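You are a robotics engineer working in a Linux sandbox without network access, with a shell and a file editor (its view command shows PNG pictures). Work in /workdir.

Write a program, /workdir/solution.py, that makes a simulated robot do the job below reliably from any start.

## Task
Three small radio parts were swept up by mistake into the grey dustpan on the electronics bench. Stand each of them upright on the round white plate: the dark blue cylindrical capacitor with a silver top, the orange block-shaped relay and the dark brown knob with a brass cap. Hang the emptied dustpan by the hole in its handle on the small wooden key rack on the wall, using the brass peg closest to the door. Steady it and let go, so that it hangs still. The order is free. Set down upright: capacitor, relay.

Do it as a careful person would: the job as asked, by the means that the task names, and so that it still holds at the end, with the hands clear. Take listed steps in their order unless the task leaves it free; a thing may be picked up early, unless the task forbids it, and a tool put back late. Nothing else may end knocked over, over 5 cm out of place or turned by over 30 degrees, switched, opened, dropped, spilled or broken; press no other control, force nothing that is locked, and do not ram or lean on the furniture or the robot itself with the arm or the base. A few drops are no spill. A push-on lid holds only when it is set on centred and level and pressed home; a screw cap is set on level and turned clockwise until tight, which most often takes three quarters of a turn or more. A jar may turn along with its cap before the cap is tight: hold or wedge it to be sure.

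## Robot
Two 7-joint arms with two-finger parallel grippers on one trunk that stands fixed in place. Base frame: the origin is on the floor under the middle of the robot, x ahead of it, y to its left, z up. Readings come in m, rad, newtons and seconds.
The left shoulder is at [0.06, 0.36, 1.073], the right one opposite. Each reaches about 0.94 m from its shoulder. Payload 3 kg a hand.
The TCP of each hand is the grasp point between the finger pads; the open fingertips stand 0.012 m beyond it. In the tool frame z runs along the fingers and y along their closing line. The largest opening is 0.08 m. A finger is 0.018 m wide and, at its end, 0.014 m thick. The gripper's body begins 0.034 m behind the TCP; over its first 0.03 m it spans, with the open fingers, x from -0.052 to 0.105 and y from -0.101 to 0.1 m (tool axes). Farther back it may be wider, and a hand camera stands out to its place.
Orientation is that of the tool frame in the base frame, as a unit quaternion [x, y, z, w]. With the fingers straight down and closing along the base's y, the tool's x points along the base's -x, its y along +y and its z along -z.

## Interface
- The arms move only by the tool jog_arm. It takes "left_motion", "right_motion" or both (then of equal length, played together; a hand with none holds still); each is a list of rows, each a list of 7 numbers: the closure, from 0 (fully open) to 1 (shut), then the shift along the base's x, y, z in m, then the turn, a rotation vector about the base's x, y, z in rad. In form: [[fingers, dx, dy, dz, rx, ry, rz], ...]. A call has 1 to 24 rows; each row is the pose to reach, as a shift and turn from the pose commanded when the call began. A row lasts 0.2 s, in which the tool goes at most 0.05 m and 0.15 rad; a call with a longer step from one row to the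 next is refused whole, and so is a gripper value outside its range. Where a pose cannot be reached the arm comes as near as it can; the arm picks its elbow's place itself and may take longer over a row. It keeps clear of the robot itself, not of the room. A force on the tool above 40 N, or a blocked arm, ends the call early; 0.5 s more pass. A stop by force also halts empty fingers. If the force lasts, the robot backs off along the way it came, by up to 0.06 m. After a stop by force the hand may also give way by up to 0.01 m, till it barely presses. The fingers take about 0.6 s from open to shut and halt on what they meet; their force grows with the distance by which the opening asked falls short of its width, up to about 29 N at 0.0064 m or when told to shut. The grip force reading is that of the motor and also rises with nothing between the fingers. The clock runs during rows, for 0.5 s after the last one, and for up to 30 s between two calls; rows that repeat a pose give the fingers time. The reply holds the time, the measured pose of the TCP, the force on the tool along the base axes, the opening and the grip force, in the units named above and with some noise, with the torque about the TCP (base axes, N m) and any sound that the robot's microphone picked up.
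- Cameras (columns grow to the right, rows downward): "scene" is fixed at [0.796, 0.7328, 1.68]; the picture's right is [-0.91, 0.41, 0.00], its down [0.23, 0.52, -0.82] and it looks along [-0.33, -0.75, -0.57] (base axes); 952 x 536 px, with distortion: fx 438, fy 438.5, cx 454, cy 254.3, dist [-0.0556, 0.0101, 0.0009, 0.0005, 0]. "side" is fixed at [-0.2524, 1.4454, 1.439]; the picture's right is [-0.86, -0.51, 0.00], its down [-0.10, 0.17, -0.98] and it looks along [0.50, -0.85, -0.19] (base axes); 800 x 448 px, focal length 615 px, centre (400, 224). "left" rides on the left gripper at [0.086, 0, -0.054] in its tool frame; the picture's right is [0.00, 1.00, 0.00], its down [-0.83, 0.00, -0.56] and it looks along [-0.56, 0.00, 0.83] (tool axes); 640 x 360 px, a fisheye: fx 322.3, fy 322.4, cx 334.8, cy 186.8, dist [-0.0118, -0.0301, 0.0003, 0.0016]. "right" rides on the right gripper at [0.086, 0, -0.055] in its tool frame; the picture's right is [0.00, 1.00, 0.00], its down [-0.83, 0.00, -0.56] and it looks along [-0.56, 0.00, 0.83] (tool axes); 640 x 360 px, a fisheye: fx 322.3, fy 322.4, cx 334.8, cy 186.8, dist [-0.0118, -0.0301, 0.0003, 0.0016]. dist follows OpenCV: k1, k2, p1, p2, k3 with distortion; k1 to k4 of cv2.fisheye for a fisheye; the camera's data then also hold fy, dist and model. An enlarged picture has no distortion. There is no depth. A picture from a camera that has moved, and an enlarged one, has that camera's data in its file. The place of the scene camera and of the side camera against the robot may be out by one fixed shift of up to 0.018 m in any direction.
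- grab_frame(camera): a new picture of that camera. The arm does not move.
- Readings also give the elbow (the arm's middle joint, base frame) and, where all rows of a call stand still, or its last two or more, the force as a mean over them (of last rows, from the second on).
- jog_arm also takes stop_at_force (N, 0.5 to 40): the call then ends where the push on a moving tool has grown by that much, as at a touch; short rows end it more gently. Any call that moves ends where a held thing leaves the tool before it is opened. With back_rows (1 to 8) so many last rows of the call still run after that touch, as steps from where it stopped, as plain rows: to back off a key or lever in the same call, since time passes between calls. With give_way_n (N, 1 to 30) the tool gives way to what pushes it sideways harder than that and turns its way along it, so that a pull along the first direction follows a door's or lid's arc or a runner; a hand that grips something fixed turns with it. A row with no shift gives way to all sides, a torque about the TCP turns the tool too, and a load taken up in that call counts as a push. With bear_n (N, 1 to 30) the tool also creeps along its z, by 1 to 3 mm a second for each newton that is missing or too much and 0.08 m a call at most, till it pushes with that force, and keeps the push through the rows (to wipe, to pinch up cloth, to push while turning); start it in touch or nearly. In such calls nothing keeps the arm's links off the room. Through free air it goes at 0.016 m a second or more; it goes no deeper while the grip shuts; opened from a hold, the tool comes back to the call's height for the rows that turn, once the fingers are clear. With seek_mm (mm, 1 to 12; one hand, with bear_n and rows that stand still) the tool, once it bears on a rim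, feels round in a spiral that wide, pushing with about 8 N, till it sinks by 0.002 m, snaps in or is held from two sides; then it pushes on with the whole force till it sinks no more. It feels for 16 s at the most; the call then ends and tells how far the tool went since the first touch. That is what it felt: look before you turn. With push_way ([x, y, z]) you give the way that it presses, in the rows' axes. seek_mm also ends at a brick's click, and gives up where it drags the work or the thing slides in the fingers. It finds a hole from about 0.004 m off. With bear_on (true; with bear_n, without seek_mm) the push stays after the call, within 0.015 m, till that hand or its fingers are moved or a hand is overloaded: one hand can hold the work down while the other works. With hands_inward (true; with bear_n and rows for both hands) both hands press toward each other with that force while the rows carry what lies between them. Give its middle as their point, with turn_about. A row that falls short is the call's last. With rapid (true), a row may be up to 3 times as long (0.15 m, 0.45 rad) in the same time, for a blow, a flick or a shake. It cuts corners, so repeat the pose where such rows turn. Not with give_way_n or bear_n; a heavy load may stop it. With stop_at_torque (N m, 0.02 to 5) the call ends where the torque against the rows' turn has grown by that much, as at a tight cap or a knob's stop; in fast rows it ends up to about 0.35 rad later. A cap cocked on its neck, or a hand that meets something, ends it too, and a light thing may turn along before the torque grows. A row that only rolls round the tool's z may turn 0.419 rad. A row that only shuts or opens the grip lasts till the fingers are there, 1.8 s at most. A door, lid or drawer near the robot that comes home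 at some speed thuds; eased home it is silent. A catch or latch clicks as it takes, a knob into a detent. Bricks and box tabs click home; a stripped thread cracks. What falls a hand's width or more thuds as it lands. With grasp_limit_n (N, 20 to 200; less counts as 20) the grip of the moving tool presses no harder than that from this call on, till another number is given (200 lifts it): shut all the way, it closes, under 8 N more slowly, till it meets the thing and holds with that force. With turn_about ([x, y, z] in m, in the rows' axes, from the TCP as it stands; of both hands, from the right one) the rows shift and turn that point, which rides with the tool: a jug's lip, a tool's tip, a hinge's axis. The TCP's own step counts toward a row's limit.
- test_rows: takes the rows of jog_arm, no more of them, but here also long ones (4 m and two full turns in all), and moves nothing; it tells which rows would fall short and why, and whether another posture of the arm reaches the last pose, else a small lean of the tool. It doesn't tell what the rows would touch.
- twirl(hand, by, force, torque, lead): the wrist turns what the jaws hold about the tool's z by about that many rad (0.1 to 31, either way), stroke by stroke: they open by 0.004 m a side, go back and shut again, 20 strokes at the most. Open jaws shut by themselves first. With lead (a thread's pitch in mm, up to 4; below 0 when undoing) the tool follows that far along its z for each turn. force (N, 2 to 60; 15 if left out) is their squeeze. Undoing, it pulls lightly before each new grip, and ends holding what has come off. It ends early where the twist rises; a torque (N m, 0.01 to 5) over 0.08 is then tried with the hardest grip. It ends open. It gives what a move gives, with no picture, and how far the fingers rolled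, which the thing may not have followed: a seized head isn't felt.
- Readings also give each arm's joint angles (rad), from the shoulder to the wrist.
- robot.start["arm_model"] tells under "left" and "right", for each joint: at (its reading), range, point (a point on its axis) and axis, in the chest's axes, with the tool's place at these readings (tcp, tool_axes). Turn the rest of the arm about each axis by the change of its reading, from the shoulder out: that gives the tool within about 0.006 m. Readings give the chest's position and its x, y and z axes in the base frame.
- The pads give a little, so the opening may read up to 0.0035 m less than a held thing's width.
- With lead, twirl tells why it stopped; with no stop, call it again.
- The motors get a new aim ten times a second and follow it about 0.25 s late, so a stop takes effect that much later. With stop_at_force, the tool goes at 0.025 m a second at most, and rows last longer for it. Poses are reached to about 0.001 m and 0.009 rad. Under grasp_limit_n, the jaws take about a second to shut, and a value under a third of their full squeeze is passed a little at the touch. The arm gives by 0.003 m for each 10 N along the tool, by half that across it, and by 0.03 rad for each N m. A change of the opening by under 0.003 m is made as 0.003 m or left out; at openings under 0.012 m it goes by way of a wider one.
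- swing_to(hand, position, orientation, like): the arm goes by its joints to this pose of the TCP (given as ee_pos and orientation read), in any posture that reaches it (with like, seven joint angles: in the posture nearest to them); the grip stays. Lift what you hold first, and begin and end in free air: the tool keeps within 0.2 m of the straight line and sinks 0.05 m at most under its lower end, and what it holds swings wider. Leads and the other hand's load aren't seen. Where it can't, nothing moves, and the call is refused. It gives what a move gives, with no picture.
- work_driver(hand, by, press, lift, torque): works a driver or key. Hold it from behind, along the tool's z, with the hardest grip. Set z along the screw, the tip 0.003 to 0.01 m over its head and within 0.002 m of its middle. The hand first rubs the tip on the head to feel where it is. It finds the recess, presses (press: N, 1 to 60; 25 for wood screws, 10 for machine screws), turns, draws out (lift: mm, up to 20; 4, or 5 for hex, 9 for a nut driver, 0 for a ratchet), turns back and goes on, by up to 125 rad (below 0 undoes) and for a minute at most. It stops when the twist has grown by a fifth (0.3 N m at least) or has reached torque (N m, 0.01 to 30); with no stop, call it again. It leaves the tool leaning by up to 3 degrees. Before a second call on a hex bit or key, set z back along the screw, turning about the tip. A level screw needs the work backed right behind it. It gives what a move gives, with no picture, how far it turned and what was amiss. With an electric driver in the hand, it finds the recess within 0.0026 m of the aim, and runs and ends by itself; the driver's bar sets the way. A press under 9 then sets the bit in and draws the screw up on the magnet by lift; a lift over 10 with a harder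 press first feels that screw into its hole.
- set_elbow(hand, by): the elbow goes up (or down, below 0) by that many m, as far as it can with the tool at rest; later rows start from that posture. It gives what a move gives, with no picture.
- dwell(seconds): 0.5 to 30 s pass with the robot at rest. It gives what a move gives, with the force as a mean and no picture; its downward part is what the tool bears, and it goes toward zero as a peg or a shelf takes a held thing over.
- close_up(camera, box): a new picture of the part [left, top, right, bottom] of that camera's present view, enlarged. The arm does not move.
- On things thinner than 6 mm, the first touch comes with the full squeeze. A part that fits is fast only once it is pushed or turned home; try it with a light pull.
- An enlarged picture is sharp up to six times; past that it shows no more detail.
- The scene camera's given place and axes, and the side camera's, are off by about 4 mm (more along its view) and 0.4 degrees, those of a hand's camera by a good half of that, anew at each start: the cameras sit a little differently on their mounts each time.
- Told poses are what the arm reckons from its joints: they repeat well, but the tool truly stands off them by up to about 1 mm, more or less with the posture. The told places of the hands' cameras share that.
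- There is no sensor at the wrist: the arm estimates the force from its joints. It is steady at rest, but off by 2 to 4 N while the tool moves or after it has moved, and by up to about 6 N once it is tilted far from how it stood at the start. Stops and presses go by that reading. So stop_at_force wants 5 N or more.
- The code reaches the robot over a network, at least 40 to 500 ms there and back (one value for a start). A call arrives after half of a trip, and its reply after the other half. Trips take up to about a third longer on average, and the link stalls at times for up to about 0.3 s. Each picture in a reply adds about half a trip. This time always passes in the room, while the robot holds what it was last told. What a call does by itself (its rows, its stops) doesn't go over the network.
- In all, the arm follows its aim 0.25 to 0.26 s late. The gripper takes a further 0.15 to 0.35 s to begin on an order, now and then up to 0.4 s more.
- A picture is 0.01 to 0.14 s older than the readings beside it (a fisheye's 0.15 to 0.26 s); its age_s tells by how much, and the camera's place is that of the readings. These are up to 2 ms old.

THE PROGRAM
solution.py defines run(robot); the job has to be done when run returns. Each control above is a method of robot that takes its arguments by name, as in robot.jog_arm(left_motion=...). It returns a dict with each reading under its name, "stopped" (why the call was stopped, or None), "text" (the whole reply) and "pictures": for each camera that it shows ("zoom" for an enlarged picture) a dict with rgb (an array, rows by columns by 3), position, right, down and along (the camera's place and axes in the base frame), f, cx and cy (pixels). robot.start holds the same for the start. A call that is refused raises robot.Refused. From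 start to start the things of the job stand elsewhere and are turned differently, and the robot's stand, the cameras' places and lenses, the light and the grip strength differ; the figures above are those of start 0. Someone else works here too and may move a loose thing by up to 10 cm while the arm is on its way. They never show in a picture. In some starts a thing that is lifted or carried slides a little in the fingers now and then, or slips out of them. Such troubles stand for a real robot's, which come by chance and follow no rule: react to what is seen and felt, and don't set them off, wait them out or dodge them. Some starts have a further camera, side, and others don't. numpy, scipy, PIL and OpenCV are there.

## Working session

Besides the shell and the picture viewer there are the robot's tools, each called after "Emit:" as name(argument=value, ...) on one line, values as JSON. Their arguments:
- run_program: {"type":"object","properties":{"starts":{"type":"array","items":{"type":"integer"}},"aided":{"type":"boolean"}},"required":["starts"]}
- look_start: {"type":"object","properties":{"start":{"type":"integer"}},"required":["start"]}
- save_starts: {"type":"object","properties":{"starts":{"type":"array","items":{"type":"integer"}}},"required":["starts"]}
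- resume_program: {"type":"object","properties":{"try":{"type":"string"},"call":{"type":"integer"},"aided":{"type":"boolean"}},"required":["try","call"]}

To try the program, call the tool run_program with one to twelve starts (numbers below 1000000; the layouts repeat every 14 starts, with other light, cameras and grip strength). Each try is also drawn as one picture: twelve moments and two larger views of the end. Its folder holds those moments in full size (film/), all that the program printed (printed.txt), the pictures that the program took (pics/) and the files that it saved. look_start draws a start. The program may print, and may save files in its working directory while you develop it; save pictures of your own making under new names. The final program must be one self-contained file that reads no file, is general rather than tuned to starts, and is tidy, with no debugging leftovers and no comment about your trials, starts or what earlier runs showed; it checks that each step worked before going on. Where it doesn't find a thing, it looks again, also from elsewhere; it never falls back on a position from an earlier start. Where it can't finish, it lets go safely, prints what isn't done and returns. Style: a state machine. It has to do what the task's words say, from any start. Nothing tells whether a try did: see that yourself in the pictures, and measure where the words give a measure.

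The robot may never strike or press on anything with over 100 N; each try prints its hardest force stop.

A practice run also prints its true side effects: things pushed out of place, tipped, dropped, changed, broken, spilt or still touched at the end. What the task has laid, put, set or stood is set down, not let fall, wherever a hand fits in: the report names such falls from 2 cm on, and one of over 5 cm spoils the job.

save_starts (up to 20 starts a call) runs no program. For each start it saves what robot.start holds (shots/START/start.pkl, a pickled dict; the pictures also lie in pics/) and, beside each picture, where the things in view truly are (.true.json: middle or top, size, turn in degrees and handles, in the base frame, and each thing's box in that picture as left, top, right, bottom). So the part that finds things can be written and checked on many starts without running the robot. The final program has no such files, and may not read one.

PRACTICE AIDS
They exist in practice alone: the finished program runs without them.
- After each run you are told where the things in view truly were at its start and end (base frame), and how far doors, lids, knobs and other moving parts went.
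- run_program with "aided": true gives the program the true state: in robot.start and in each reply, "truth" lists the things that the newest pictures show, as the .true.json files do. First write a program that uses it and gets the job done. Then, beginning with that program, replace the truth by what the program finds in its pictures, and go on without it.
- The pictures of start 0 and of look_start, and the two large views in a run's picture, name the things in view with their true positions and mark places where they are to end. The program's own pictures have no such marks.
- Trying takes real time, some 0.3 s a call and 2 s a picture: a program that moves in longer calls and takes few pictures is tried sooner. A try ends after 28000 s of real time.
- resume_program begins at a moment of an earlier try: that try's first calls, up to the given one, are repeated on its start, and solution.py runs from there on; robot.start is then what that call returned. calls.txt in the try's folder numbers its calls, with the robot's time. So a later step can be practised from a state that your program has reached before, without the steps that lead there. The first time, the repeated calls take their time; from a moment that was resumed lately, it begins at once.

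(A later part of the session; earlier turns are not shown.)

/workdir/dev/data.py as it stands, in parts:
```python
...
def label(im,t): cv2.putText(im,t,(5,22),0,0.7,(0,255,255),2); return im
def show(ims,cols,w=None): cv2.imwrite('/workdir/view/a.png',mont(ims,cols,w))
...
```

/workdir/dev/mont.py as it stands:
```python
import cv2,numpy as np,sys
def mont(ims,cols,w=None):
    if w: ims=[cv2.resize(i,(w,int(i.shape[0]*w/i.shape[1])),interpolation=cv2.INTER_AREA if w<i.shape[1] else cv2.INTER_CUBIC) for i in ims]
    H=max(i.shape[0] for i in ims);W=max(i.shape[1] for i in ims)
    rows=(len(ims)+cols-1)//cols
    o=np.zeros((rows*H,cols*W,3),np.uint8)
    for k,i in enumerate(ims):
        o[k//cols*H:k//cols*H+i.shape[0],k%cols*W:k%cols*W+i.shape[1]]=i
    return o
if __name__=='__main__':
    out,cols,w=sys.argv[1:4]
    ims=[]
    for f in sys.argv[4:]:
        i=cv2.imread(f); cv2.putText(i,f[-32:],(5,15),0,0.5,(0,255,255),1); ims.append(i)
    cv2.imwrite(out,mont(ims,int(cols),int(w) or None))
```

View /workdir/view/a.png

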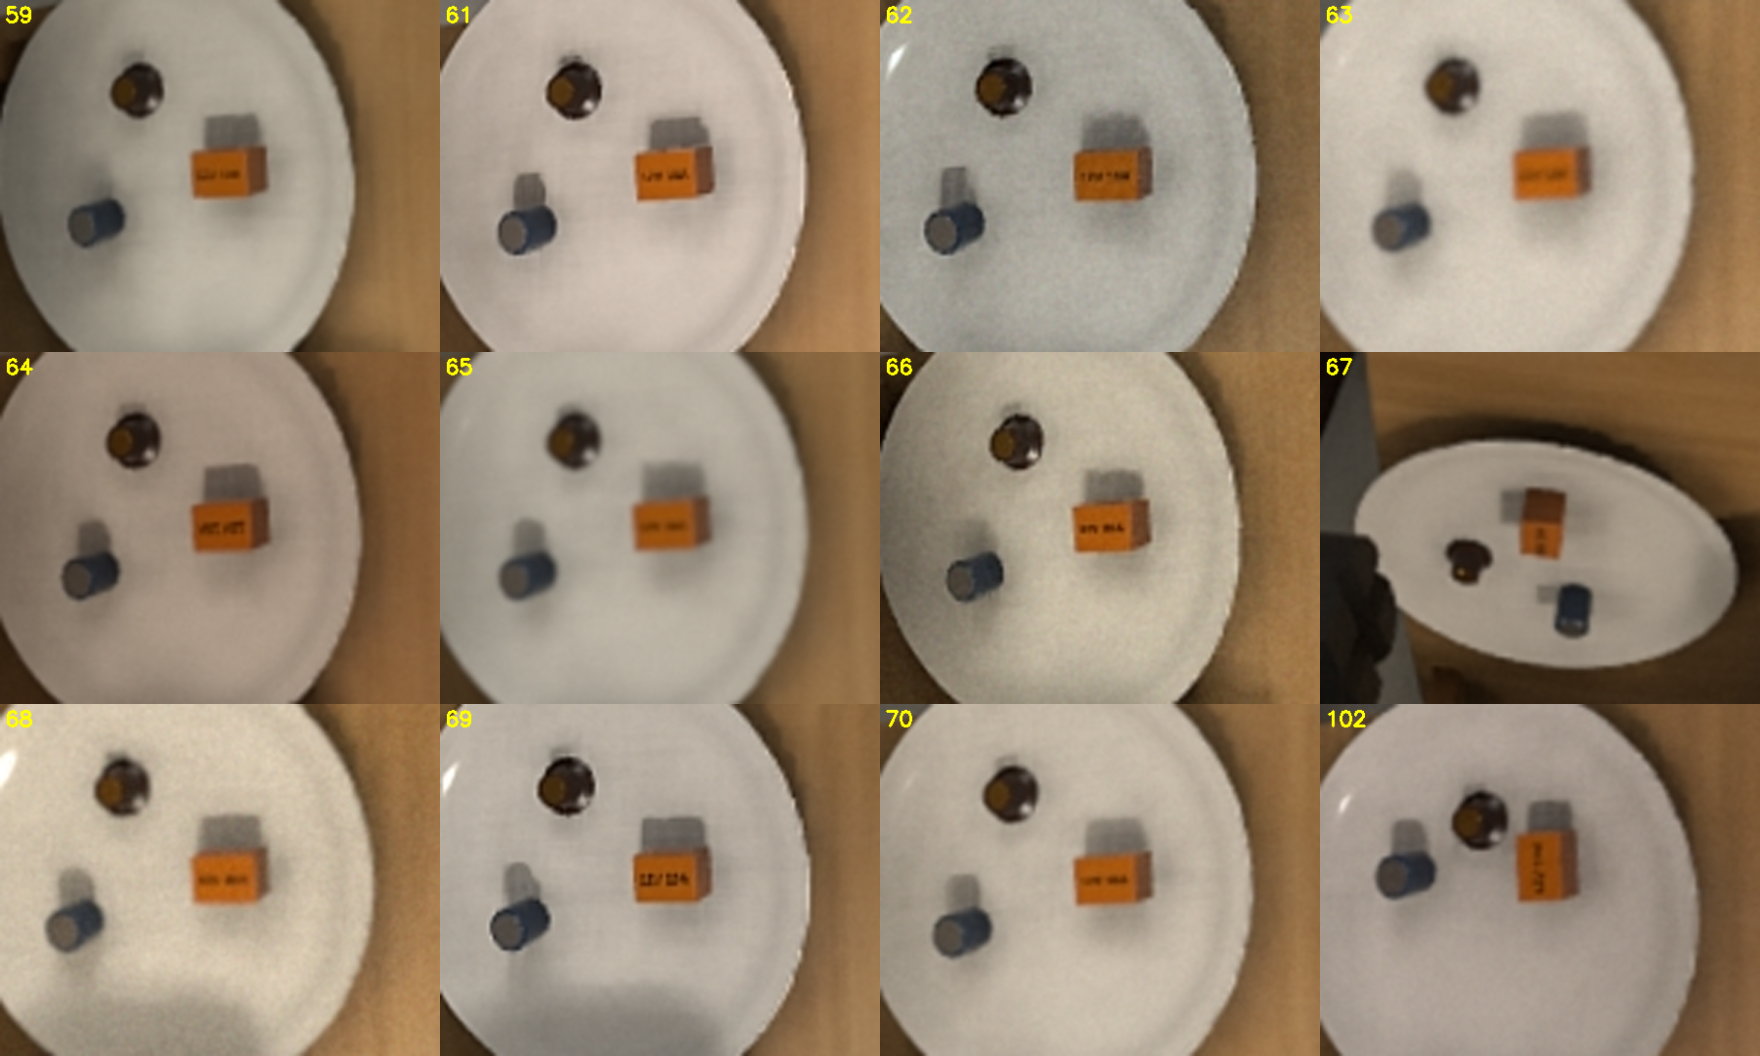

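View /workdir/runs/027_start64/film.png

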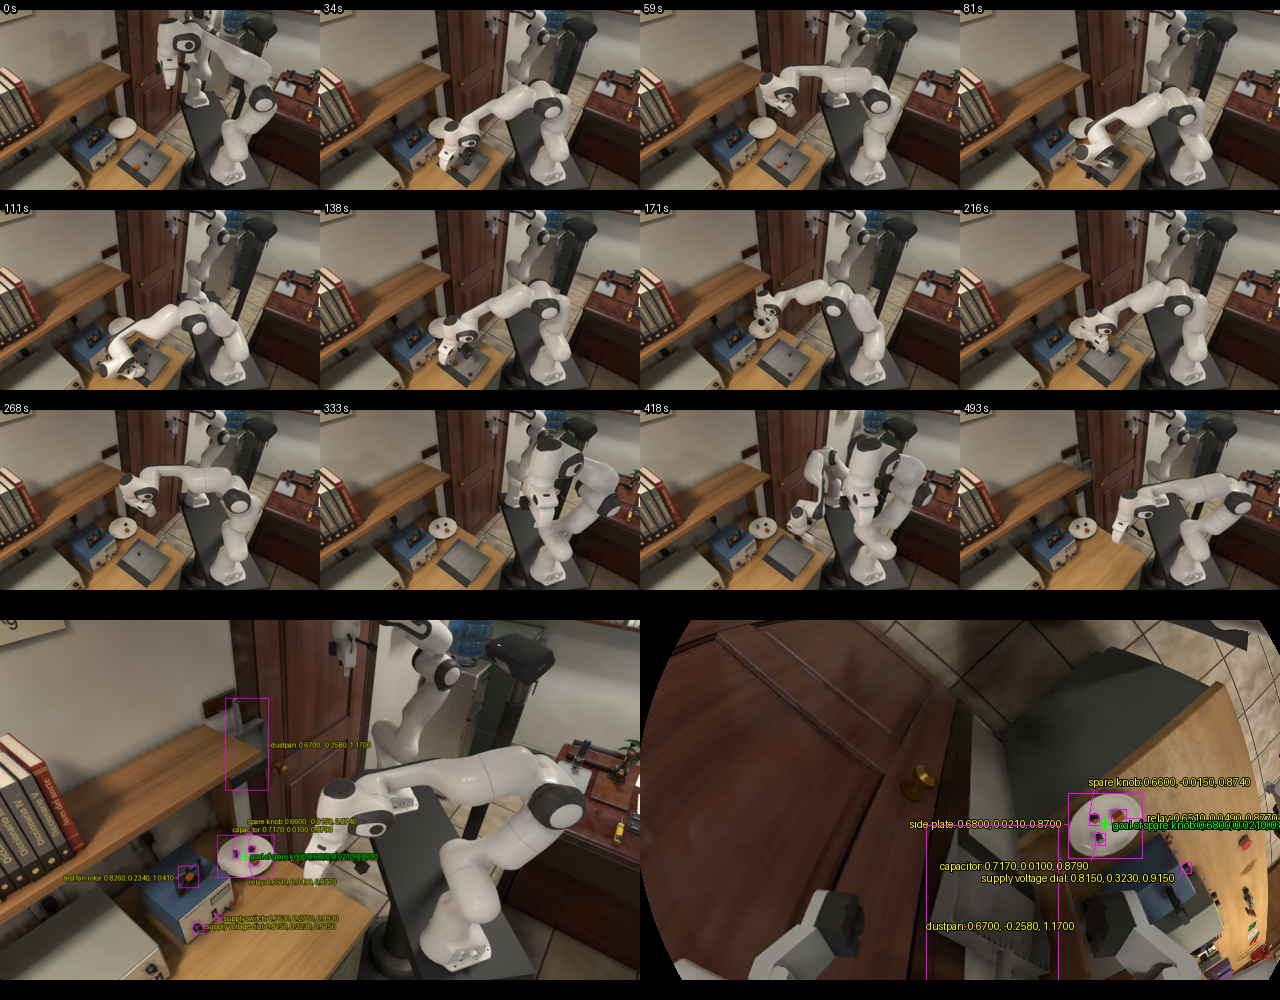

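Emit:
run_program(starts=[71,72,73,75,76,78,79,80,81,82,83,116])

```text
start 71: the program ran to its end; ended at 333 s after 135 calls; force stops 0; side effects: none; picture: runs/028_start71/film.png
truly, at the start (base frame, m): capacitor middle [0.481, 0.297, 0.876], turned 135.0 degrees; side plate middle [0.617, 0.074, 0.87], turned -141.0 degrees; relay middle [0.565, 0.381, 0.876], turned 135.0 degrees; spare knob middle [0.509, 0.354, 0.872], turned 135.0 degrees; dustpan middle [0.482, 0.299, 0.892], turned 45.0 degrees; right key peg top [0.639, -0.229, 1.333], turned -135.0 degrees
truly, at the end (base frame, m): capacitor middle [0.656, 0.062, 0.879], turned 138.0 degrees; side plate middle [0.616, 0.074, 0.87], turned -141.0 degrees; relay middle [0.589, 0.1, 0.877], turned 135.0 degrees; spare knob middle [0.598, 0.038, 0.874], turned 158.0 degrees; dustpan middle [0.634, -0.223, 1.17], turned 132.0 degrees; right key peg top [0.639, -0.229, 1.333], turned -135.0 degrees; supply switch middle [0.728, 0.312, 0.893], turned to -0.0 degrees (shut 0.0, open 50.0); test fan rotor middle [0.791, 0.27, 1.041], turned to -0.0 degrees (shut 0.0, open 360.0); supply voltage dial middle [0.78, 0.358, 0.915], turned to 0.0 degrees (shut 0.0, open 120.0)
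truly, parts that move: test fan rotor turns from 0 (shut) to 360 (open) degrees: -0 at the start, -0 to -0 on the way, -0 at the end; supply switch turns from 0 (shut) to 50 (open) degrees: -0 at the start, -0 to -0 on the way, -0 at the end; supply voltage dial turns from 0 (shut) to 120 (open) degrees: 0 at the start, 0 to 0 on the way, 0 at the end; oscilloscope switch turns from 0 (shut) to 50 (open) degrees: -0 at the start, -0 to -0 on the way, -0 at the end; oscilloscope gain dial turns from 0 (shut) to 120 (open) degrees: 0 at the start, 0 to 0 on the way, 0 at the end; oscilloscope source dial turns from 0 (shut) to 90 (open) degrees: 0 at the start, 0 to 0 on the way, 0 at the end; electronics bench right cable door turns from 0 (shut) to 100 (open) degrees: 0 at the start, 0 to 0 on the way, 0 at the end
pick: the fingers missed the capacitor
Done.

start 72: the program ran to its end; ended at 492 s after 211 calls; force stops 0; side effects: none; picture: runs/028_start72/film.png
truly, at the start (base frame, m): capacitor middle [0.516, 0.262, 0.876], turned 135.0 degrees; side plate middle [0.682, 0.01, 0.87], turned -139.0 degrees; relay middle [0.6, 0.345, 0.876], turned 135.0 degrees; spare knob middle [0.544, 0.318, 0.872], turned 135.0 degrees; dustpan middle [0.518, 0.263, 0.892], turned 45.0 degrees; right key peg top [0.675, -0.264, 1.333], turned -135.0 degrees
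truly, at the end (base frame, m): capacitor middle [0.724, 0.009, 0.879], turned 135.0 degrees; side plate middle [0.681, 0.011, 0.87], turned -139.0 degrees; relay middle [0.655, 0.038, 0.877], turned -75.0 degrees; spare knob middle [0.663, -0.026, 0.874], turned 179.0 degrees; dustpan middle [0.67, -0.258, 1.17], turned 131.0 degrees; right key peg top [0.675, -0.264, 1.333], turned -135.0 degrees; supply switch middle [0.763, 0.276, 0.893], turned to -0.0 degrees (shut 0.0, open 50.0); test fan rotor middle [0.826, 0.234, 1.041], turned to -0.0 degrees (shut 0.0, open 360.0); supply voltage dial middle [0.815, 0.323, 0.915], turned to 0.0 degrees (shut 0.0, open 120.0)
truly, parts that move: test fan rotor turns from 0 (shut) to 360 (open) degrees: -0 at the start, -0 to -0 on the way, -0 at the end; supply switch turns from 0 (shut) to 50 (open) degrees: -0 at the start, -0 to -0 on the way, -0 at the end; supply voltage dial turns from 0 (shut) to 120 (open) degrees: 0 at the start, 0 to 0 on the way, 0 at the end; oscilloscope switch turns from 0 (shut) to 50 (open) degrees: -0 at the start, -0 to -0 on the way, -0 at the end; oscilloscope gain dial turns from 0 (shut) to 120 (open) degrees: 0 at the start, 0 to 0 on the way, 0 at the end; oscilloscope source dial turns from 0 (shut) to 90 (open) degrees: 0 at the start, 0 to 0 on the way, 0 at the end
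pick: the left hand was stopped: stopped in row 7 (left hand): the held thing left the tool; the commanded pose is now the measured one
carry: the left hand was stopped: stopped in row 15 (left hand): the held thing left the tool; the commanded pose is now the measured one
carry: the left hand was stopped: stopped in row 9 (left hand): the held thing left the tool; the commanded pose is now the measured one
Done.

start 73: the program ran to its end; ended at 327 s after 154 calls; force stops 0; side effects: none; picture: runs/028_start73/film.png
truly, at the start (base frame, m): capacitor middle [0.551, 0.297, 0.876], turned 135.0 degrees; side plate middle [0.735, 0.034, 0.87], turned 133.0 degrees; relay middle [0.635, 0.381, 0.876], turned 135.0 degrees; spare knob middle [0.58, 0.354, 0.872], turned 135.0 degrees; dustpan middle [0.553, 0.299, 0.892], turned 45.0 degrees; right key peg top [0.71, -0.229, 1.333], turned -135.0 degrees
truly, at the end (base frame, m): capacitor middle [0.764, 0.062, 0.879], turned 135.0 degrees; side plate middle [0.735, 0.034, 0.87], turned 133.0 degrees; relay middle [0.696, 0.033, 0.877], turned 135.0 degrees; spare knob middle [0.755, -0.002, 0.874], turned -131.0 degrees; dustpan middle [0.705, -0.223, 1.17], turned 132.0 degrees; right key peg top [0.71, -0.229, 1.333], turned -135.0 degrees; supply switch middle [0.798, 0.312, 0.893], turned to -0.0 degrees (shut 0.0, open 50.0); test fan rotor middle [0.862, 0.27, 1.041], turned to -0.0 degrees (shut 0.0, open 360.0); supply voltage dial middle [0.851, 0.358, 0.915], turned to 0.0 degrees (shut 0.0, open 120.0)
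truly, parts that move: test fan rotor turns from 0 (shut) to 360 (open) degrees: -0 at the start, -0 to -0 on the way, -0 at the end; supply switch turns from 0 (shut) to 50 (open) degrees: -0 at the start, -0 to -0 on the way, -0 at the end; supply voltage dial turns from 0 (shut) to 120 (open) degrees: 0 at the start, 0 to 0 on the way, 0 at the end; oscilloscope switch turns from 0 (shut) to 50 (open) degrees: -0 at the start, -0 to -0 on the way, -0 at the end; oscilloscope gain dial turns from 0 (shut) to 120 (open) degrees: 0 at the start, 0 to 0 on the way, 0 at the end; oscilloscope source dial turns from 0 (shut) to 90 (open) degrees: 0 at the start, 0 to 0 on the way, 0 at the end; electronics bench right cable door turns from 0 (shut) to 100 (open) degrees: 0 at the start, 0 to 0 on the way, 0 at the end
carry: the left hand was stopped: stopped in row 17 (left hand): the held thing left the tool; the commanded pose is now the measured one
Done.

start 75: the program ran to its end; ended at 277 s after 127 calls; force stops 0; side effects: none; picture: runs/028_start75/film.png
truly, at the start (base frame, m): capacitor middle [0.481, 0.155, 0.876], turned 135.0 degrees; side plate middle [0.634, -0.09, 0.87], turned -134.0 degrees; relay middle [0.565, 0.239, 0.876], turned 135.0 degrees; spare knob middle [0.509, 0.212, 0.872], turned 135.0 degrees; dustpan middle [0.482, 0.157, 0.892], turned 45.0 degrees; right key peg top [0.639, -0.371, 1.333], turned -135.0 degrees
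truly, at the end (base frame, m): capacitor middle [0.673, -0.1, 0.879], turned 157.0 degrees; side plate middle [0.633, -0.089, 0.87], turned -134.0 degrees; relay middle [0.605, -0.062, 0.877], turned 135.0 degrees; spare knob middle [0.614, -0.125, 0.874], turned 98.0 degrees; dustpan middle [0.634, -0.365, 1.17], turned 132.0 degrees; right key peg top [0.639, -0.371, 1.333], turned -135.0 degrees; supply switch middle [0.728, 0.17, 0.893], turned to -0.0 degrees (shut 0.0, open 50.0); test fan rotor middle [0.791, 0.128, 1.041], turned to -0.0 degrees (shut 0.0, open 360.0); supply voltage dial middle [0.78, 0.217, 0.915], turned to 0.0 degrees (shut 0.0, open 120.0)
truly, parts that move: test fan rotor turns from 0 (shut) to 360 (open) degrees: -0 at the start, -0 to -0 on the way, -0 at the end; supply switch turns from 0 (shut) to 50 (open) degrees: -0 at the start, -0 to -0 on the way, -0 at the end; supply voltage dial turns from 0 (shut) to 120 (open) degrees: 0 at the start, 0 to 0 on the way, 0 at the end; oscilloscope switch turns from 0 (shut) to 50 (open) degrees: -0 at the start, -0 to -0 on the way, -0 at the end; oscilloscope gain dial turns from 0 (shut) to 120 (open) degrees: 0 at the start, 0 to 0 on the way, 0 at the end; oscilloscope source dial turns from 0 (shut) to 90 (open) degrees: 0 at the start, 0 to 0 on the way, 0 at the end
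Done.

start 76: the program ran to its end; ended at 248 s after 115 calls; force stops 0; side effects: none; picture: runs/028_start76/film.png
truly, at the start (base frame, m): capacitor middle [0.551, 0.226, 0.876], turned 135.0 degrees; side plate middle [0.687, 0.011, 0.87], turned -48.0 degrees; relay middle [0.635, 0.31, 0.876], turned 135.0 degrees; spare knob middle [0.58, 0.283, 0.872], turned 135.0 degrees; dustpan middle [0.553, 0.228, 0.892], turned 45.0 degrees; right key peg top [0.71, -0.3, 1.333], turned -135.0 degrees
truly, at the end (base frame, m): capacitor middle [0.733, -0.003, 0.879], turned 133.0 degrees; side plate middle [0.69, 0.013, 0.87], turned -50.0 degrees; relay middle [0.663, 0.041, 0.877], turned 134.0 degrees; spare knob middle [0.673, -0.025, 0.874], turned 156.0 degrees; dustpan middle [0.704, -0.294, 1.17], turned 134.0 degrees; right key peg top [0.71, -0.3, 1.333], turned -135.0 degrees; supply switch middle [0.798, 0.241, 0.893], turned to -0.0 degrees (shut 0.0, open 50.0); test fan rotor middle [0.862, 0.199, 1.041], turned to -0.0 degrees (shut 0.0, open 360.0); supply voltage dial middle [0.851, 0.288, 0.915], turned to 0.0 degrees (shut 0.0, open 120.0)
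truly, parts that move: test fan rotor turns from 0 (shut) to 360 (open) degrees: -0 at the start, -0 to -0 on the way, -0 at the end; supply switch turns from 0 (shut) to 50 (open) degrees: -0 at the start, -0 to -0 on the way, -0 at the end; supply voltage dial turns from 0 (shut) to 120 (open) degrees: 0 at the start, 0 to 0 on the way, 0 at the end; oscilloscope switch turns from 0 (shut) to 50 (open) degrees: -0 at the start, -0 to -0 on the way, -0 at the end; oscilloscope gain dial turns from 0 (shut) to 120 (open) degrees: 0 at the start, 0 to 0 on the way, 0 at the end; oscilloscope source dial turns from 0 (shut) to 90 (open) degrees: 0 at the start, 0 to 0 on the way, 0 at the end
Done.

start 78: the program ran to its end; ended at 298 s after 121 calls; force stops 0; side effects: none; picture: runs/028_start78/film.png
truly, at the start (base frame, m): capacitor middle [0.516, 0.262, 0.876], turned 135.0 degrees; side plate middle [0.683, 0.018, 0.87], turned 157.0 degrees; relay middle [0.6, 0.345, 0.876], turned 135.0 degrees; spare knob middle [0.544, 0.318, 0.872], turned 135.0 degrees; dustpan middle [0.518, 0.263, 0.892], turned 45.0 degrees; right key peg top [0.675, -0.264, 1.333], turned -135.0 degrees
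truly, at the end (base frame, m): capacitor middle [0.72, 0.006, 0.879], turned 136.0 degrees; side plate middle [0.683, 0.019, 0.87], turned 157.0 degrees; relay middle [0.653, 0.045, 0.877], turned 135.0 degrees; spare knob middle [0.662, -0.017, 0.874], turned -172.0 degrees; dustpan middle [0.67, -0.258, 1.17], turned 132.0 degrees; right key peg top [0.675, -0.264, 1.333], turned -135.0 degrees; supply switch middle [0.763, 0.277, 0.893], turned to -0.0 degrees (shut 0.0, open 50.0); test fan rotor middle [0.826, 0.234, 1.041], turned to -0.0 degrees (shut 0.0, open 360.0); supply voltage dial middle [0.815, 0.323, 0.915], turned to 0.0 degrees (shut 0.0, open 120.0)
truly, parts that move: test fan rotor turns from 0 (shut) to 360 (open) degrees: -0 at the start, -0 to -0 on the way, -0 at the end; supply switch turns from 0 (shut) to 50 (open) degrees: -0 at the start, -0 to -0 on the way, -0 at the end; supply voltage dial turns from 0 (shut) to 120 (open) degrees: 0 at the start, 0 to 0 on the way, 0 at the end; oscilloscope switch turns from 0 (shut) to 50 (open) degrees: -0 at the start, -0 to -0 on the way, -0 at the end; oscilloscope gain dial turns from 0 (shut) to 120 (open) degrees: 0 at the start, 0 to 0 on the way, 0 at the end; oscilloscope source dial turns from 0 (shut) to 90 (open) degrees: 0 at the start, 0 to 0 on the way, 0 at the end
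Done.

start 79: the program ran to its end; ended at 465 s after 211 calls; force stops 0; side effects: none; picture: runs/028_start79/film.png
truly, at the start (base frame, m): capacitor middle [0.481, 0.297, 0.876], turned 135.0 degrees; side plate middle [0.634, 0.062, 0.87], turned -141.0 degrees; relay middle [0.565, 0.381, 0.876], turned 135.0 degrees; spare knob middle [0.509, 0.354, 0.872], turned 135.0 degrees; dustpan middle [0.482, 0.299, 0.892], turned 45.0 degrees; right key peg top [0.639, -0.229, 1.333], turned -135.0 degrees
truly, at the end (base frame, m): capacitor middle [0.672, 0.051, 0.879], turned 136.0 degrees; side plate middle [0.631, 0.065, 0.87], turned -140.0 degrees; relay middle [0.601, 0.092, 0.877], turned -45.0 degrees; spare knob middle [0.613, 0.027, 0.874], turned 158.0 degrees; dustpan middle [0.633, -0.222, 1.17], turned 135.0 degrees; right key peg top [0.639, -0.229, 1.333], turned -135.0 degrees; supply switch middle [0.728, 0.312, 0.893], turned to -0.0 degrees (shut 0.0, open 50.0); test fan rotor middle [0.791, 0.27, 1.041], turned to -0.0 degrees (shut 0.0, open 360.0); supply voltage dial middle [0.78, 0.358, 0.915], turned to 0.0 degrees (shut 0.0, open 120.0)
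truly, parts that move: test fan rotor turns from 0 (shut) to 360 (open) degrees: -0 at the start, -0 to -0 on the way, -0 at the end; supply switch turns from 0 (shut) to 50 (open) degrees: -0 at the start, -0 to -0 on the way, -0 at the end; supply voltage dial turns from 0 (shut) to 120 (open) degrees: 0 at the start, 0 to 0 on the way, 0 at the end; oscilloscope switch turns from 0 (shut) to 50 (open) degrees: -0 at the start, -0 to -0 on the way, -0 at the end; oscilloscope gain dial turns from 0 (shut) to 120 (open) degrees: 0 at the start, 0 to 0 on the way, 0 at the end; oscilloscope source dial turns from 0 (shut) to 90 (open) degrees: 0 at the start, 0 to 0 on the way, 0 at the end
carry: the left hand was stopped: stopped in row 5 (left hand): the held thing left the tool; the commanded pose is now the measured one
carry: the left hand was stopped: stopped in row 10 (left hand): the held thing left the tool; the commanded pose is now the measured one
carry: the left hand was stopped: stopped in row 14 (left hand): the held thing left the tool; the commanded pose is now the measured one
Done.

start 80: the program ran to its end; ended at 512 s after 223 calls; force stops 0; side effects: none; picture: runs/028_start80/film.png
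truly, at the start (base frame, m): capacitor middle [0.445, 0.262, 0.876], turned 135.0 degrees; side plate middle [0.626, 0.006, 0.87], turned -27.0 degrees; relay middle [0.529, 0.345, 0.876], turned 135.0 degrees; spare knob middle [0.474, 0.318, 0.872], turned 135.0 degrees; dustpan middle [0.447, 0.263, 0.892], turned 45.0 degrees; right key peg top [0.604, -0.264, 1.333], turned -135.0 degrees
truly, at the end (base frame, m): capacitor middle [0.664, -0.006, 0.879], turned 65.0 degrees; side plate middle [0.626, 0.006, 0.87], turned -27.0 degrees; relay middle [0.596, 0.033, 0.877], turned 135.0 degrees; spare knob middle [0.604, -0.03, 0.874], turned 98.0 degrees; dustpan middle [0.599, -0.258, 1.17], turned 132.0 degrees; right key peg top [0.604, -0.264, 1.333], turned -135.0 degrees; supply switch middle [0.692, 0.276, 0.893], turned to -0.0 degrees (shut 0.0, open 50.0); test fan rotor middle [0.756, 0.234, 1.041], turned to -0.0 degrees (shut 0.0, open 360.0); supply voltage dial middle [0.745, 0.323, 0.915], turned to 0.0 degrees (shut 0.0, open 120.0)
truly, parts that move: test fan rotor turns from 0 (shut) to 360 (open) degrees: -0 at the start, -0 to -0 on the way, -0 at the end; supply switch turns from 0 (shut) to 50 (open) degrees: -0 at the start, -0 to -0 on the way, -0 at the end; supply voltage dial turns from 0 (shut) to 120 (open) degrees: 0 at the start, 0 to 0 on the way, 0 at the end; oscilloscope switch turns from 0 (shut) to 50 (open) degrees: -0 at the start, -0 to -0 on the way, -0 at the end; oscilloscope gain dial turns from 0 (shut) to 120 (open) degrees: 0 at the start, 0 to 0 on the way, 0 at the end; oscilloscope source dial turns from 0 (shut) to 90 (open) degrees: 0 at the start, 0 to 0 on the way, 0 at the end; electronics bench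 right cable door turns from 0 (shut) to 100 (open) degrees: 0 at the start, 0 to 0 on the way, 0 at the end
carry: the left hand was stopped: stopped in row 8 (left hand): the held thing left the tool; the commanded pose is now the measured one
carry: the left hand was stopped: stopped in row 15 (left hand): the held thing left the tool; the commanded pose is now the measured one
pick: the left hand was stopped: stopped in row 7 (left hand): the held thing left the tool; the commanded pose is now the measured one
Done.

start 81: the program ran to its end; ended at 880 s after 395 calls; force stops 0; side effects: none; picture: runs/028_start81/film.png
truly, at the start (base frame, m): capacitor middle [0.445, 0.262, 0.876], turned 135.0 degrees; side plate middle [0.578, 0.05, 0.87], turned -133.0 degrees; relay middle [0.529, 0.345, 0.876], turned 135.0 degrees; spare knob middle [0.474, 0.318, 0.872], turned 135.0 degrees; dustpan middle [0.447, 0.263, 0.892], turned 45.0 degrees; right key peg top [0.604, -0.264, 1.333], turned -135.0 degrees
truly, at the end (base frame, m): capacitor middle [0.616, 0.04, 0.879], turned 136.0 degrees; side plate middle [0.577, 0.051, 0.87], turned -133.0 degrees; relay middle [0.548, 0.077, 0.877], turned 135.0 degrees; spare knob middle [0.557, 0.016, 0.874], turned 157.0 degrees; dustpan middle [0.427, -0.154, 0.032], turned -128.0 degrees; right key peg top [0.604, -0.264, 1.333], turned -135.0 degrees; supply switch middle [0.692, 0.276, 0.893], turned to -0.0 degrees (shut 0.0, open 50.0)
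truly, parts that move: test fan rotor turns from 0 (shut) to 360 (open) degrees: -0 at the start, -0 to -0 on the way, -0 at the end; supply switch turns from 0 (shut) to 50 (open) degrees: -0 at the start, -0 to -0 on the way, -0 at the end; supply voltage dial turns from 0 (shut) to 120 (open) degrees: 0 at the start, 0 to 0 on the way, 0 at the end; oscilloscope switch turns from 0 (shut) to 50 (open) degrees: -0 at the start, -0 to -0 on the way, -0 at the end; oscilloscope gain dial turns from 0 (shut) to 120 (open) degrees: 0 at the start, 0 to 0 on the way, 0 at the end; oscilloscope source dial turns from 0 (shut) to 90 (open) degrees: 0 at the start, 0 to 0 on the way, 0 at the end
pick: the fingers missed the knob
pick_pan: the right hand was stopped: stopped in row 8 (right hand): the held thing left the tool; the commanded pose is now the measured one
carry_pan: the right hand was stopped: stopped in row 7 (right hand): the held thing left the tool; the commanded pose is now the measured one
pick_pan: the right hand was stopped: stopped in row 16 (right hand): the held thing left the tool; the commanded pose is now the measured one
pick_pan: the right hand was stopped: stopped in row 11 (right hand): the held thing left the tool; the commanded pose is now the measured one
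survey: the plate or the dustpan isn't to be seen
survey: the plate or the dustpan isn't to be seen
survey: the plate or the dustpan isn't to be seen
survey: the plate or the dustpan isn't to be seen
survey: the plate or the dustpan isn't to be seen
survey: the plate or the dustpan isn't to be seen
survey: the plate or the dustpan isn't to be seen
survey: the plate or the dustpan isn't to be seen
survey: the plate or the dustpan isn't to be seen
survey: the plate or the dustpan isn't to be seen
survey: the plate or the dustpan isn't to be seen
survey: the plate or the dustpan isn't to be seen
survey: the plate or the dustpan isn't to be seen
survey: the plate or the dustpan isn't to be seen
survey: the plate or the dustpan isn't to be seen
survey: the plate or the dustpan isn't to be seen
Not done: the dustpan doesn't hang on its peg

start 82: the program ran to its end; ended at 253 s after 122 calls; force stops 0; side effects: none; picture: runs/028_start82/film.png
truly, at the start (base frame, m): capacitor middle [0.445, 0.332, 0.876], turned 135.0 degrees; side plate middle [0.598, 0.134, 0.87], turned -40.0 degrees; relay middle [0.529, 0.416, 0.876], turned 135.0 degrees; spare knob middle [0.474, 0.389, 0.872], turned 135.0 degrees; dustpan middle [0.447, 0.334, 0.892], turned 45.0 degrees; right key peg top [0.604, -0.194, 1.333], turned -135.0 degrees
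truly, at the end (base frame, m): capacitor middle [0.635, 0.123, 0.879], turned 136.0 degrees; side plate middle [0.597, 0.134, 0.87], turned -40.0 degrees; relay middle [0.569, 0.162, 0.877], turned 135.0 degrees; spare knob middle [0.576, 0.098, 0.874], turned 158.0 degrees; dustpan middle [0.599, -0.187, 1.17], turned 131.0 degrees; right key peg top [0.604, -0.194, 1.333], turned -135.0 degrees; supply switch middle [0.692, 0.347, 0.893], turned to -0.0 degrees (shut 0.0, open 50.0); test fan rotor middle [0.756, 0.305, 1.041], turned to -0.0 degrees (shut 0.0, open 360.0); supply voltage dial middle [0.745, 0.394, 0.915], turned to 0.0 degrees (shut 0.0, open 120.0)
truly, parts that move: test fan rotor turns from 0 (shut) to 360 (open) degrees: -0 at the start, -0 to -0 on the way, -0 at the end; supply switch turns from 0 (shut) to 50 (open) degrees: -0 at the start, -0 to -0 on the way, -0 at the end; supply voltage dial turns from 0 (shut) to 120 (open) degrees: 0 at the start, 0 to 0 on the way, 0 at the end; oscilloscope switch turns from 0 (shut) to 50 (open) degrees: -0 at the start, -0 to -0 on the way, -0 at the end; oscilloscope gain dial turns from 0 (shut) to 120 (open) degrees: 0 at the start, 0 to 0 on the way, 0 at the end; oscilloscope source dial turns from 0 (shut) to 90 (open) degrees: 0 at the start, 0 to 0 on the way, 0 at the end
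Done.

start 83: the program ran to its end; ended at 570 s after 241 calls; force stops 0; side effects: none; picture: runs/028_start83/film.png
truly, at the start (base frame, m): capacitor middle [0.516, 0.332, 0.876], turned 135.0 degrees; side plate middle [0.675, 0.129, 0.87], turned 130.0 degrees; relay middle [0.6, 0.416, 0.876], turned 135.0 degrees; spare knob middle [0.544, 0.389, 0.872], turned 135.0 degrees; dustpan middle [0.518, 0.334, 0.892], turned 45.0 degrees; right key peg top [0.675, -0.194, 1.333], turned -135.0 degrees
truly, at the end (base frame, m): capacitor middle [0.713, 0.116, 0.879], turned 137.0 degrees; side plate middle [0.673, 0.13, 0.87], turned 129.0 degrees; relay middle [0.645, 0.156, 0.877], turned 135.0 degrees; spare knob middle [0.653, 0.092, 0.874], turned 158.0 degrees; dustpan middle [0.67, -0.187, 1.17], turned 132.0 degrees; right key peg top [0.675, -0.194, 1.333], turned -135.0 degrees; supply switch middle [0.763, 0.347, 0.893], turned to -0.0 degrees (shut 0.0, open 50.0); test fan rotor middle [0.826, 0.305, 1.041], turned to -0.0 degrees (shut 0.0, open 360.0); supply voltage dial middle [0.815, 0.394, 0.915], turned to 0.0 degrees (shut 0.0, open 120.0)
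truly, parts that move: test fan rotor turns from 0 (shut) to 360 (open) degrees: -0 at the start, -0 to -0 on the way, -0 at the end; supply switch turns from 0 (shut) to 50 (open) degrees: -0 at the start, -0 to -0 on the way, -0 at the end; supply voltage dial turns from 0 (shut) to 120 (open) degrees: 0 at the start, 0 to 0 on the way, 0 at the end; oscilloscope switch turns from 0 (shut) to 50 (open) degrees: -0 at the start, -0 to -0 on the way, -0 at the end; oscilloscope gain dial turns from 0 (shut) to 120 (open) degrees: 0 at the start, 0 to 0 on the way, 0 at the end; oscilloscope source dial turns from 0 (shut) to 90 (open) degrees: 0 at the start, 0 to 0 on the way, 0 at the end
pick: the left hand was stopped: stopped in row 7 (left hand): the held thing left the tool; the commanded pose is now the measured one
pick: the left hand was stopped: stopped in row 4 (left hand): the held thing left the tool; the commanded pose is now the measured one
pick_pan: the right hand was stopped: stopped in row 8 (right hand): the held thing left the tool; the commanded pose is now the measured one
Done.

start 116: the program ran to its end; ended at 281 s after 137 calls; force stops 0; side effects: none; picture: runs/028_start116/film.png
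truly, at the start (base frame, m): capacitor middle [0.55, -0.08, 0.876], turned 90.0 degrees; side plate middle [0.499, -0.339, 0.87], turned -99.0 degrees; relay middle [0.669, -0.08, 0.876], turned 90.0 degrees; spare knob middle [0.61, -0.06, 0.872], turned 90.0 degrees; dustpan middle [0.552, -0.08, 0.892], turned 0.0 degrees; right key peg top [0.29, -0.564, 1.333], turned -180.0 degrees
truly, at the end (base frame, m): capacitor middle [0.466, -0.356, 0.879], turned 122.0 degrees; side plate middle [0.502, -0.335, 0.87], turned -101.0 degrees; relay middle [0.522, -0.3, 0.877], turned 29.0 degrees; spare knob middle [0.463, -0.317, 0.874], turned 113.0 degrees; dustpan middle [0.291, -0.556, 1.17], turned 88.0 degrees; right key peg top [0.29, -0.564, 1.333], turned -180.0 degrees; supply switch middle [0.735, -0.244, 0.893], turned to -0.0 degrees (shut 0.0, open 50.0); test fan rotor middle [0.75, -0.319, 1.041], turned to -0.0 degrees (shut 0.0, open 360.0); supply voltage dial middle [0.805, -0.248, 0.915], turned to 0.0 degrees (shut 0.0, open 120.0)
truly, parts that move: test fan rotor turns from 0 (shut) to 360 (open) degrees: -0 at the start, -0 to -0 on the way, -0 at the end; supply switch turns from 0 (shut) to 50 (open) degrees: -0 at the start, -0 to -0 on the way, -0 at the end; supply voltage dial turns from 0 (shut) to 120 (open) degrees: 0 at the start, 0 to 0 on the way, 0 at the end; oscilloscope gain dial turns from 0 (shut) to 120 (open) degrees: 0 at the start, 0 to 0 on the way, 0 at the end; oscilloscope source dial turns from 0 (shut) to 90 (open) degrees: 0 at the start, 0 to 0 on the way, 0 at the end; oscilloscope switch turns from 0 (shut) to 50 (open) degrees: -0 at the start, -0 to -0 on the way, -0 at the end
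pick: the fingers missed the capacitor
Done.
```

```bash
cd /workdir; grep -n "right" runs/028_start81/calls.txt | cut -c1-170 | sed -n 1,200p | awk 'NR>3' | grep -n "" | cut -d: -f3- | head -70; ls runs/028_start81/pics | grep png | tr '\n' ' ' | cut -c1-1200
```

```text
000_left.png 000_right.png 000_scene.png 000_side.png 004_left.png 005_left.png 009_left.png 012_zoom.png 016_zoom.png 024_left.png 034_zoom.png 037_zoom.png 041_zoom.png 053_left.png 056_left.png 058_zoom.png 062_zoom.png 070_left.png 080_zoom.png 082_zoom.png 086_zoom.png 093_left.png 104_zoom.png 108_left.png 110_left.png 118_right.png 120_zoom.png 122_zoom.png 128_right.png 140_left.png 145_left.png 153_right.png 160_right.png 165_left.png 170_left.png 178_right.png 188_left.png 194_left.png 202_right.png 212_left.png 217_left.png 219_left.png 222_left.png 228_left.png 231_left.png 234_left.png 236_left.png 242_left.png 246_left.png 248_left.png 250_left.png 257_left.png 260_left.png 262_left.png 264_left.png 271_left.png 275_left.png 278_left.png 281_left.png 287_left.png 291_left.png 293_left.png 296_left.png 302_left.png 305_left.png 307_left.png 310_left.png 316_left.png 319_left.png 321_left.png 323_left.png 330_left.png 333_left.png 335_left.png 337_left.png 344_left.png 348_left.png 351_left.png 353_left.png 359_left.png 364_left.png 366_left.png 368_left.png 375_left.png 379_left.png 381_left.png 384_left.png 390_left.png 394_left.png 397_left.png 399_left.png 406_left.
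```

```bash
cd /workdir; sed -n 100,176p runs/028_start81/calls.txt | cut -c1-60 | paste - - - | cut -c1-200; python - <<'E'
import sys; sys.path.insert(0,'/workdir/dev')
from data import *
show([label(cv2.imread(f'/workdir/runs/028_start81/pics/{n}.png'),n) for n in ('108_left','128_right','140_left','153_right','160_right','165_left','178_right','188_left','202_right')],3,480)
E
```

```text
100 209.1 s jog_arm	101 211.3 s jog_arm	102 211.5 s grab_frame
103 213.8 s jog_arm	104 217.5 s jog_arm	105 218.6 s jog_arm
106 220.8 s jog_arm	107 222.8 s jog_arm	108 224.6 s dwell
109 227.9 s jog_arm	110 231.3 s jog_arm	111 235.7 s jog_arm
112 235.8 s grab_frame	113 237.7 s swing_to	114 239.0 s swing_to
115 243.6 s jog_arm	116 243.8 s grab_frame	117 248.1 s jog_arm
118 249.5 s swing_to	119 251.8 s jog_arm	120 255.2 s jog_arm
121 258.5 s jog_arm	122 260.3 s jog_arm	123 260.5 s grab_frame
124 262.8 s jog_arm	125 266.5 s jog_arm	126 267.6 s jog_arm
127 270.0 s jog_arm	128 275.2 s jog_arm	129 275.5 s grab_frame
130 278.1 s jog_arm	131 279.8 s dwell	132 284.7 s jog_arm
133 289.1 s jog_arm	134 289.3 s grab_frame	135 291.2 s swing_to
136 292.6 s swing_to	137 297.1 s jog_arm	138 297.3 s grab_frame
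139 301.9 s jog_arm	140 303.3 s swing_to	141 304.8 s swing_to
142 307.1 s jog_arm	143 312.5 s jog_arm	144 314.0 s jog_arm
145 314.2 s grab_frame	146 316.5 s jog_arm	147 320.2 s jog_arm
148 321.3 s jog_arm	149 323.4 s jog_arm	150 327.3 s jog_arm
151 329.0 s dwell	152 334.2 s jog_arm	153 338.4 s jog_arm
154 338.6 s grab_frame	155 340.4 s swing_to	156 341.8 s swing_to
157 343.1 s swing_to	158 347.7 s jog_arm	159 347.9 s grab_frame
160 352.3 s jog_arm	161 353.7 s swing_to	162 355.1 s swing_to
163 357.4 s jog_arm	164 362.9 s jog_arm	165 364.4 s jog_arm
166 364.6 s grab_frame	167 366.9 s jog_arm	168 370.6 s jog_arm
169 371.7 s jog_arm	170 374.0 s jog_arm	171 376.8 s jog_arm
172 378.5 s dwell	173 383.9 s jog_arm	174 388.2 s jog_arm
175 388.4 s grab_frame	176 390.4 s swing_to	
```

View /workdir/view/a.png

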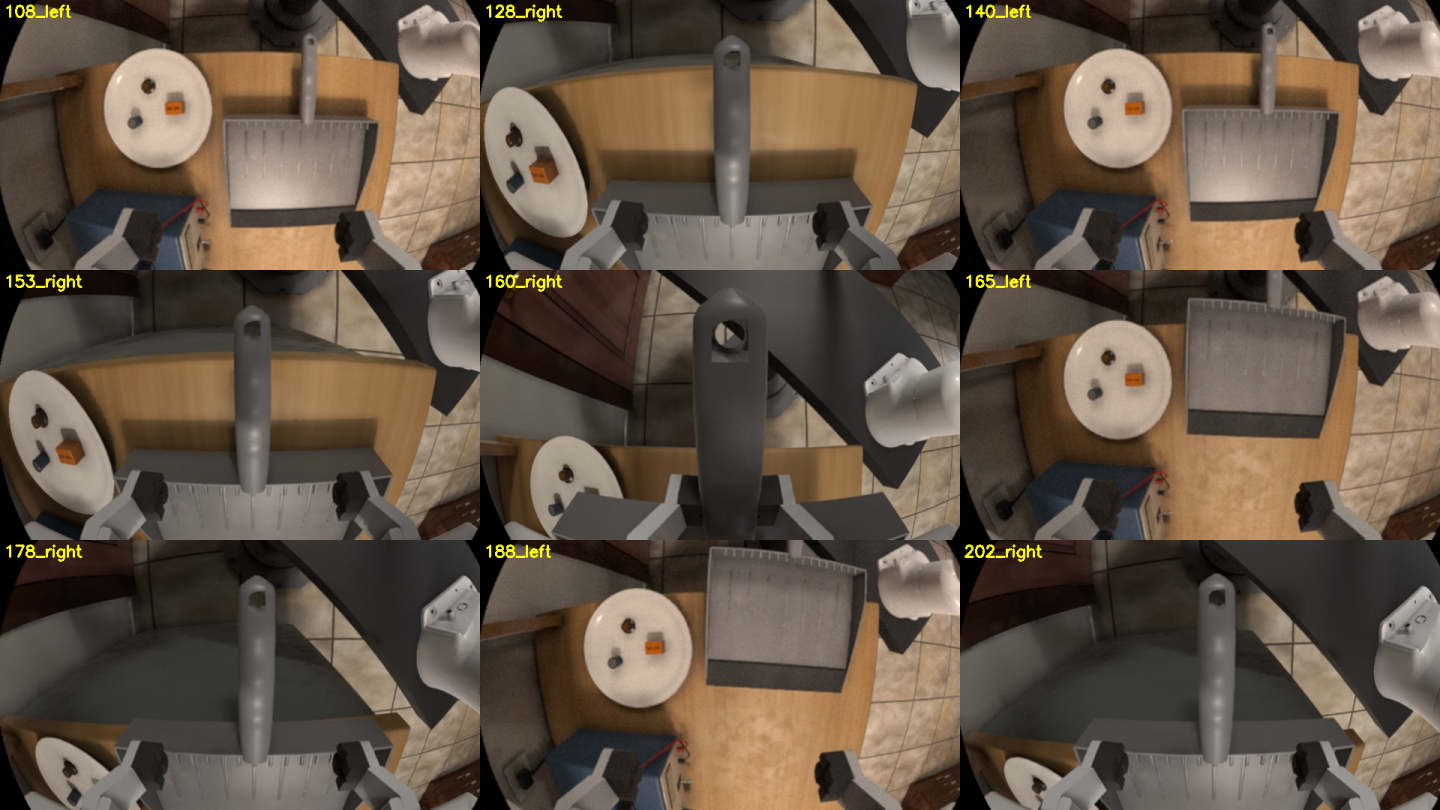

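```bash
cd /workdir; cat dev/panfaults.py; grep -h "^   width" runs/*/log.txt | awk 'NF==3{print $3}' | sort -n | tr '\n' ' '; echo; grep -h "^   lift" runs/0[12]*/log.txt | awk '{print $2}' | sort -n | uniq -c | tr '\n' ';'
```

```text
def _named(name):
    def deco(f):
        f.__name__=name; setattr(Job,name,f); return f
    return deco
_n=Counter(); _thread=Job.thread; _cp=Job.carry_pan; _fit=fit
def fit(views,cue,outline,pose,moves,reaches,contrast):
    p,s=_fit(views,cue,outline,pose,moves,reaches,contrast)
    if outline is pan_from_behind and moves is SLIDE_AND_TURN:
        _n['pick']+=1
        if _n['pick']==1: log('FAULT finger on handle'); p=p*Pose((0,0.033,0))
        if _n['pick']==2: log('FAULT beside handle'); p=p*Pose((0,0.07,0))
    return p,s
@_named('thread')
def _t(job):
    _n['thread']+=1
    if _n['thread']<=4:
        off=[(0.005,0,0),(0,-0.006,0),(0.02,0,0),(0,0.005,0)][_n['thread']-1]; log('FAULT peg',off); good=job.scene.peg; job.scene.peg=good*Pose(off)
        try: return _thread(job)
        finally: job.scene.peg=good
    return _thread(job)
@_named('carry_pan')
def _c(job):
    _n['carry']+=1
    if _n['carry']==1:
        log('FAULT drop'); job.hand.fingers(0.04); return job.back_off
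    return _cp(job)
20.6 20.6 20.7 22.7 22.8 22.9 22.9 23.8 25.3 25.9 25.9 26.3 26.4 27.0 27.2 27.3 28.4 28.5 28.6 28.8 29.1 29.3 30.0 30.1 30.2 30.2 30.2 30.3 30.4 30.5 30.6 30.6 30.9 31.2 32.3 32.8 33.9 35.0 35.2 37.2 38.7 38.8 39.1 39.4 39.5 40.0 40.3 40.4 41.0 41.3 42.1 42.3 42.8 43.0 45.5 
     15 0;      7 1;     10 2;     22 4;      7 5;
```

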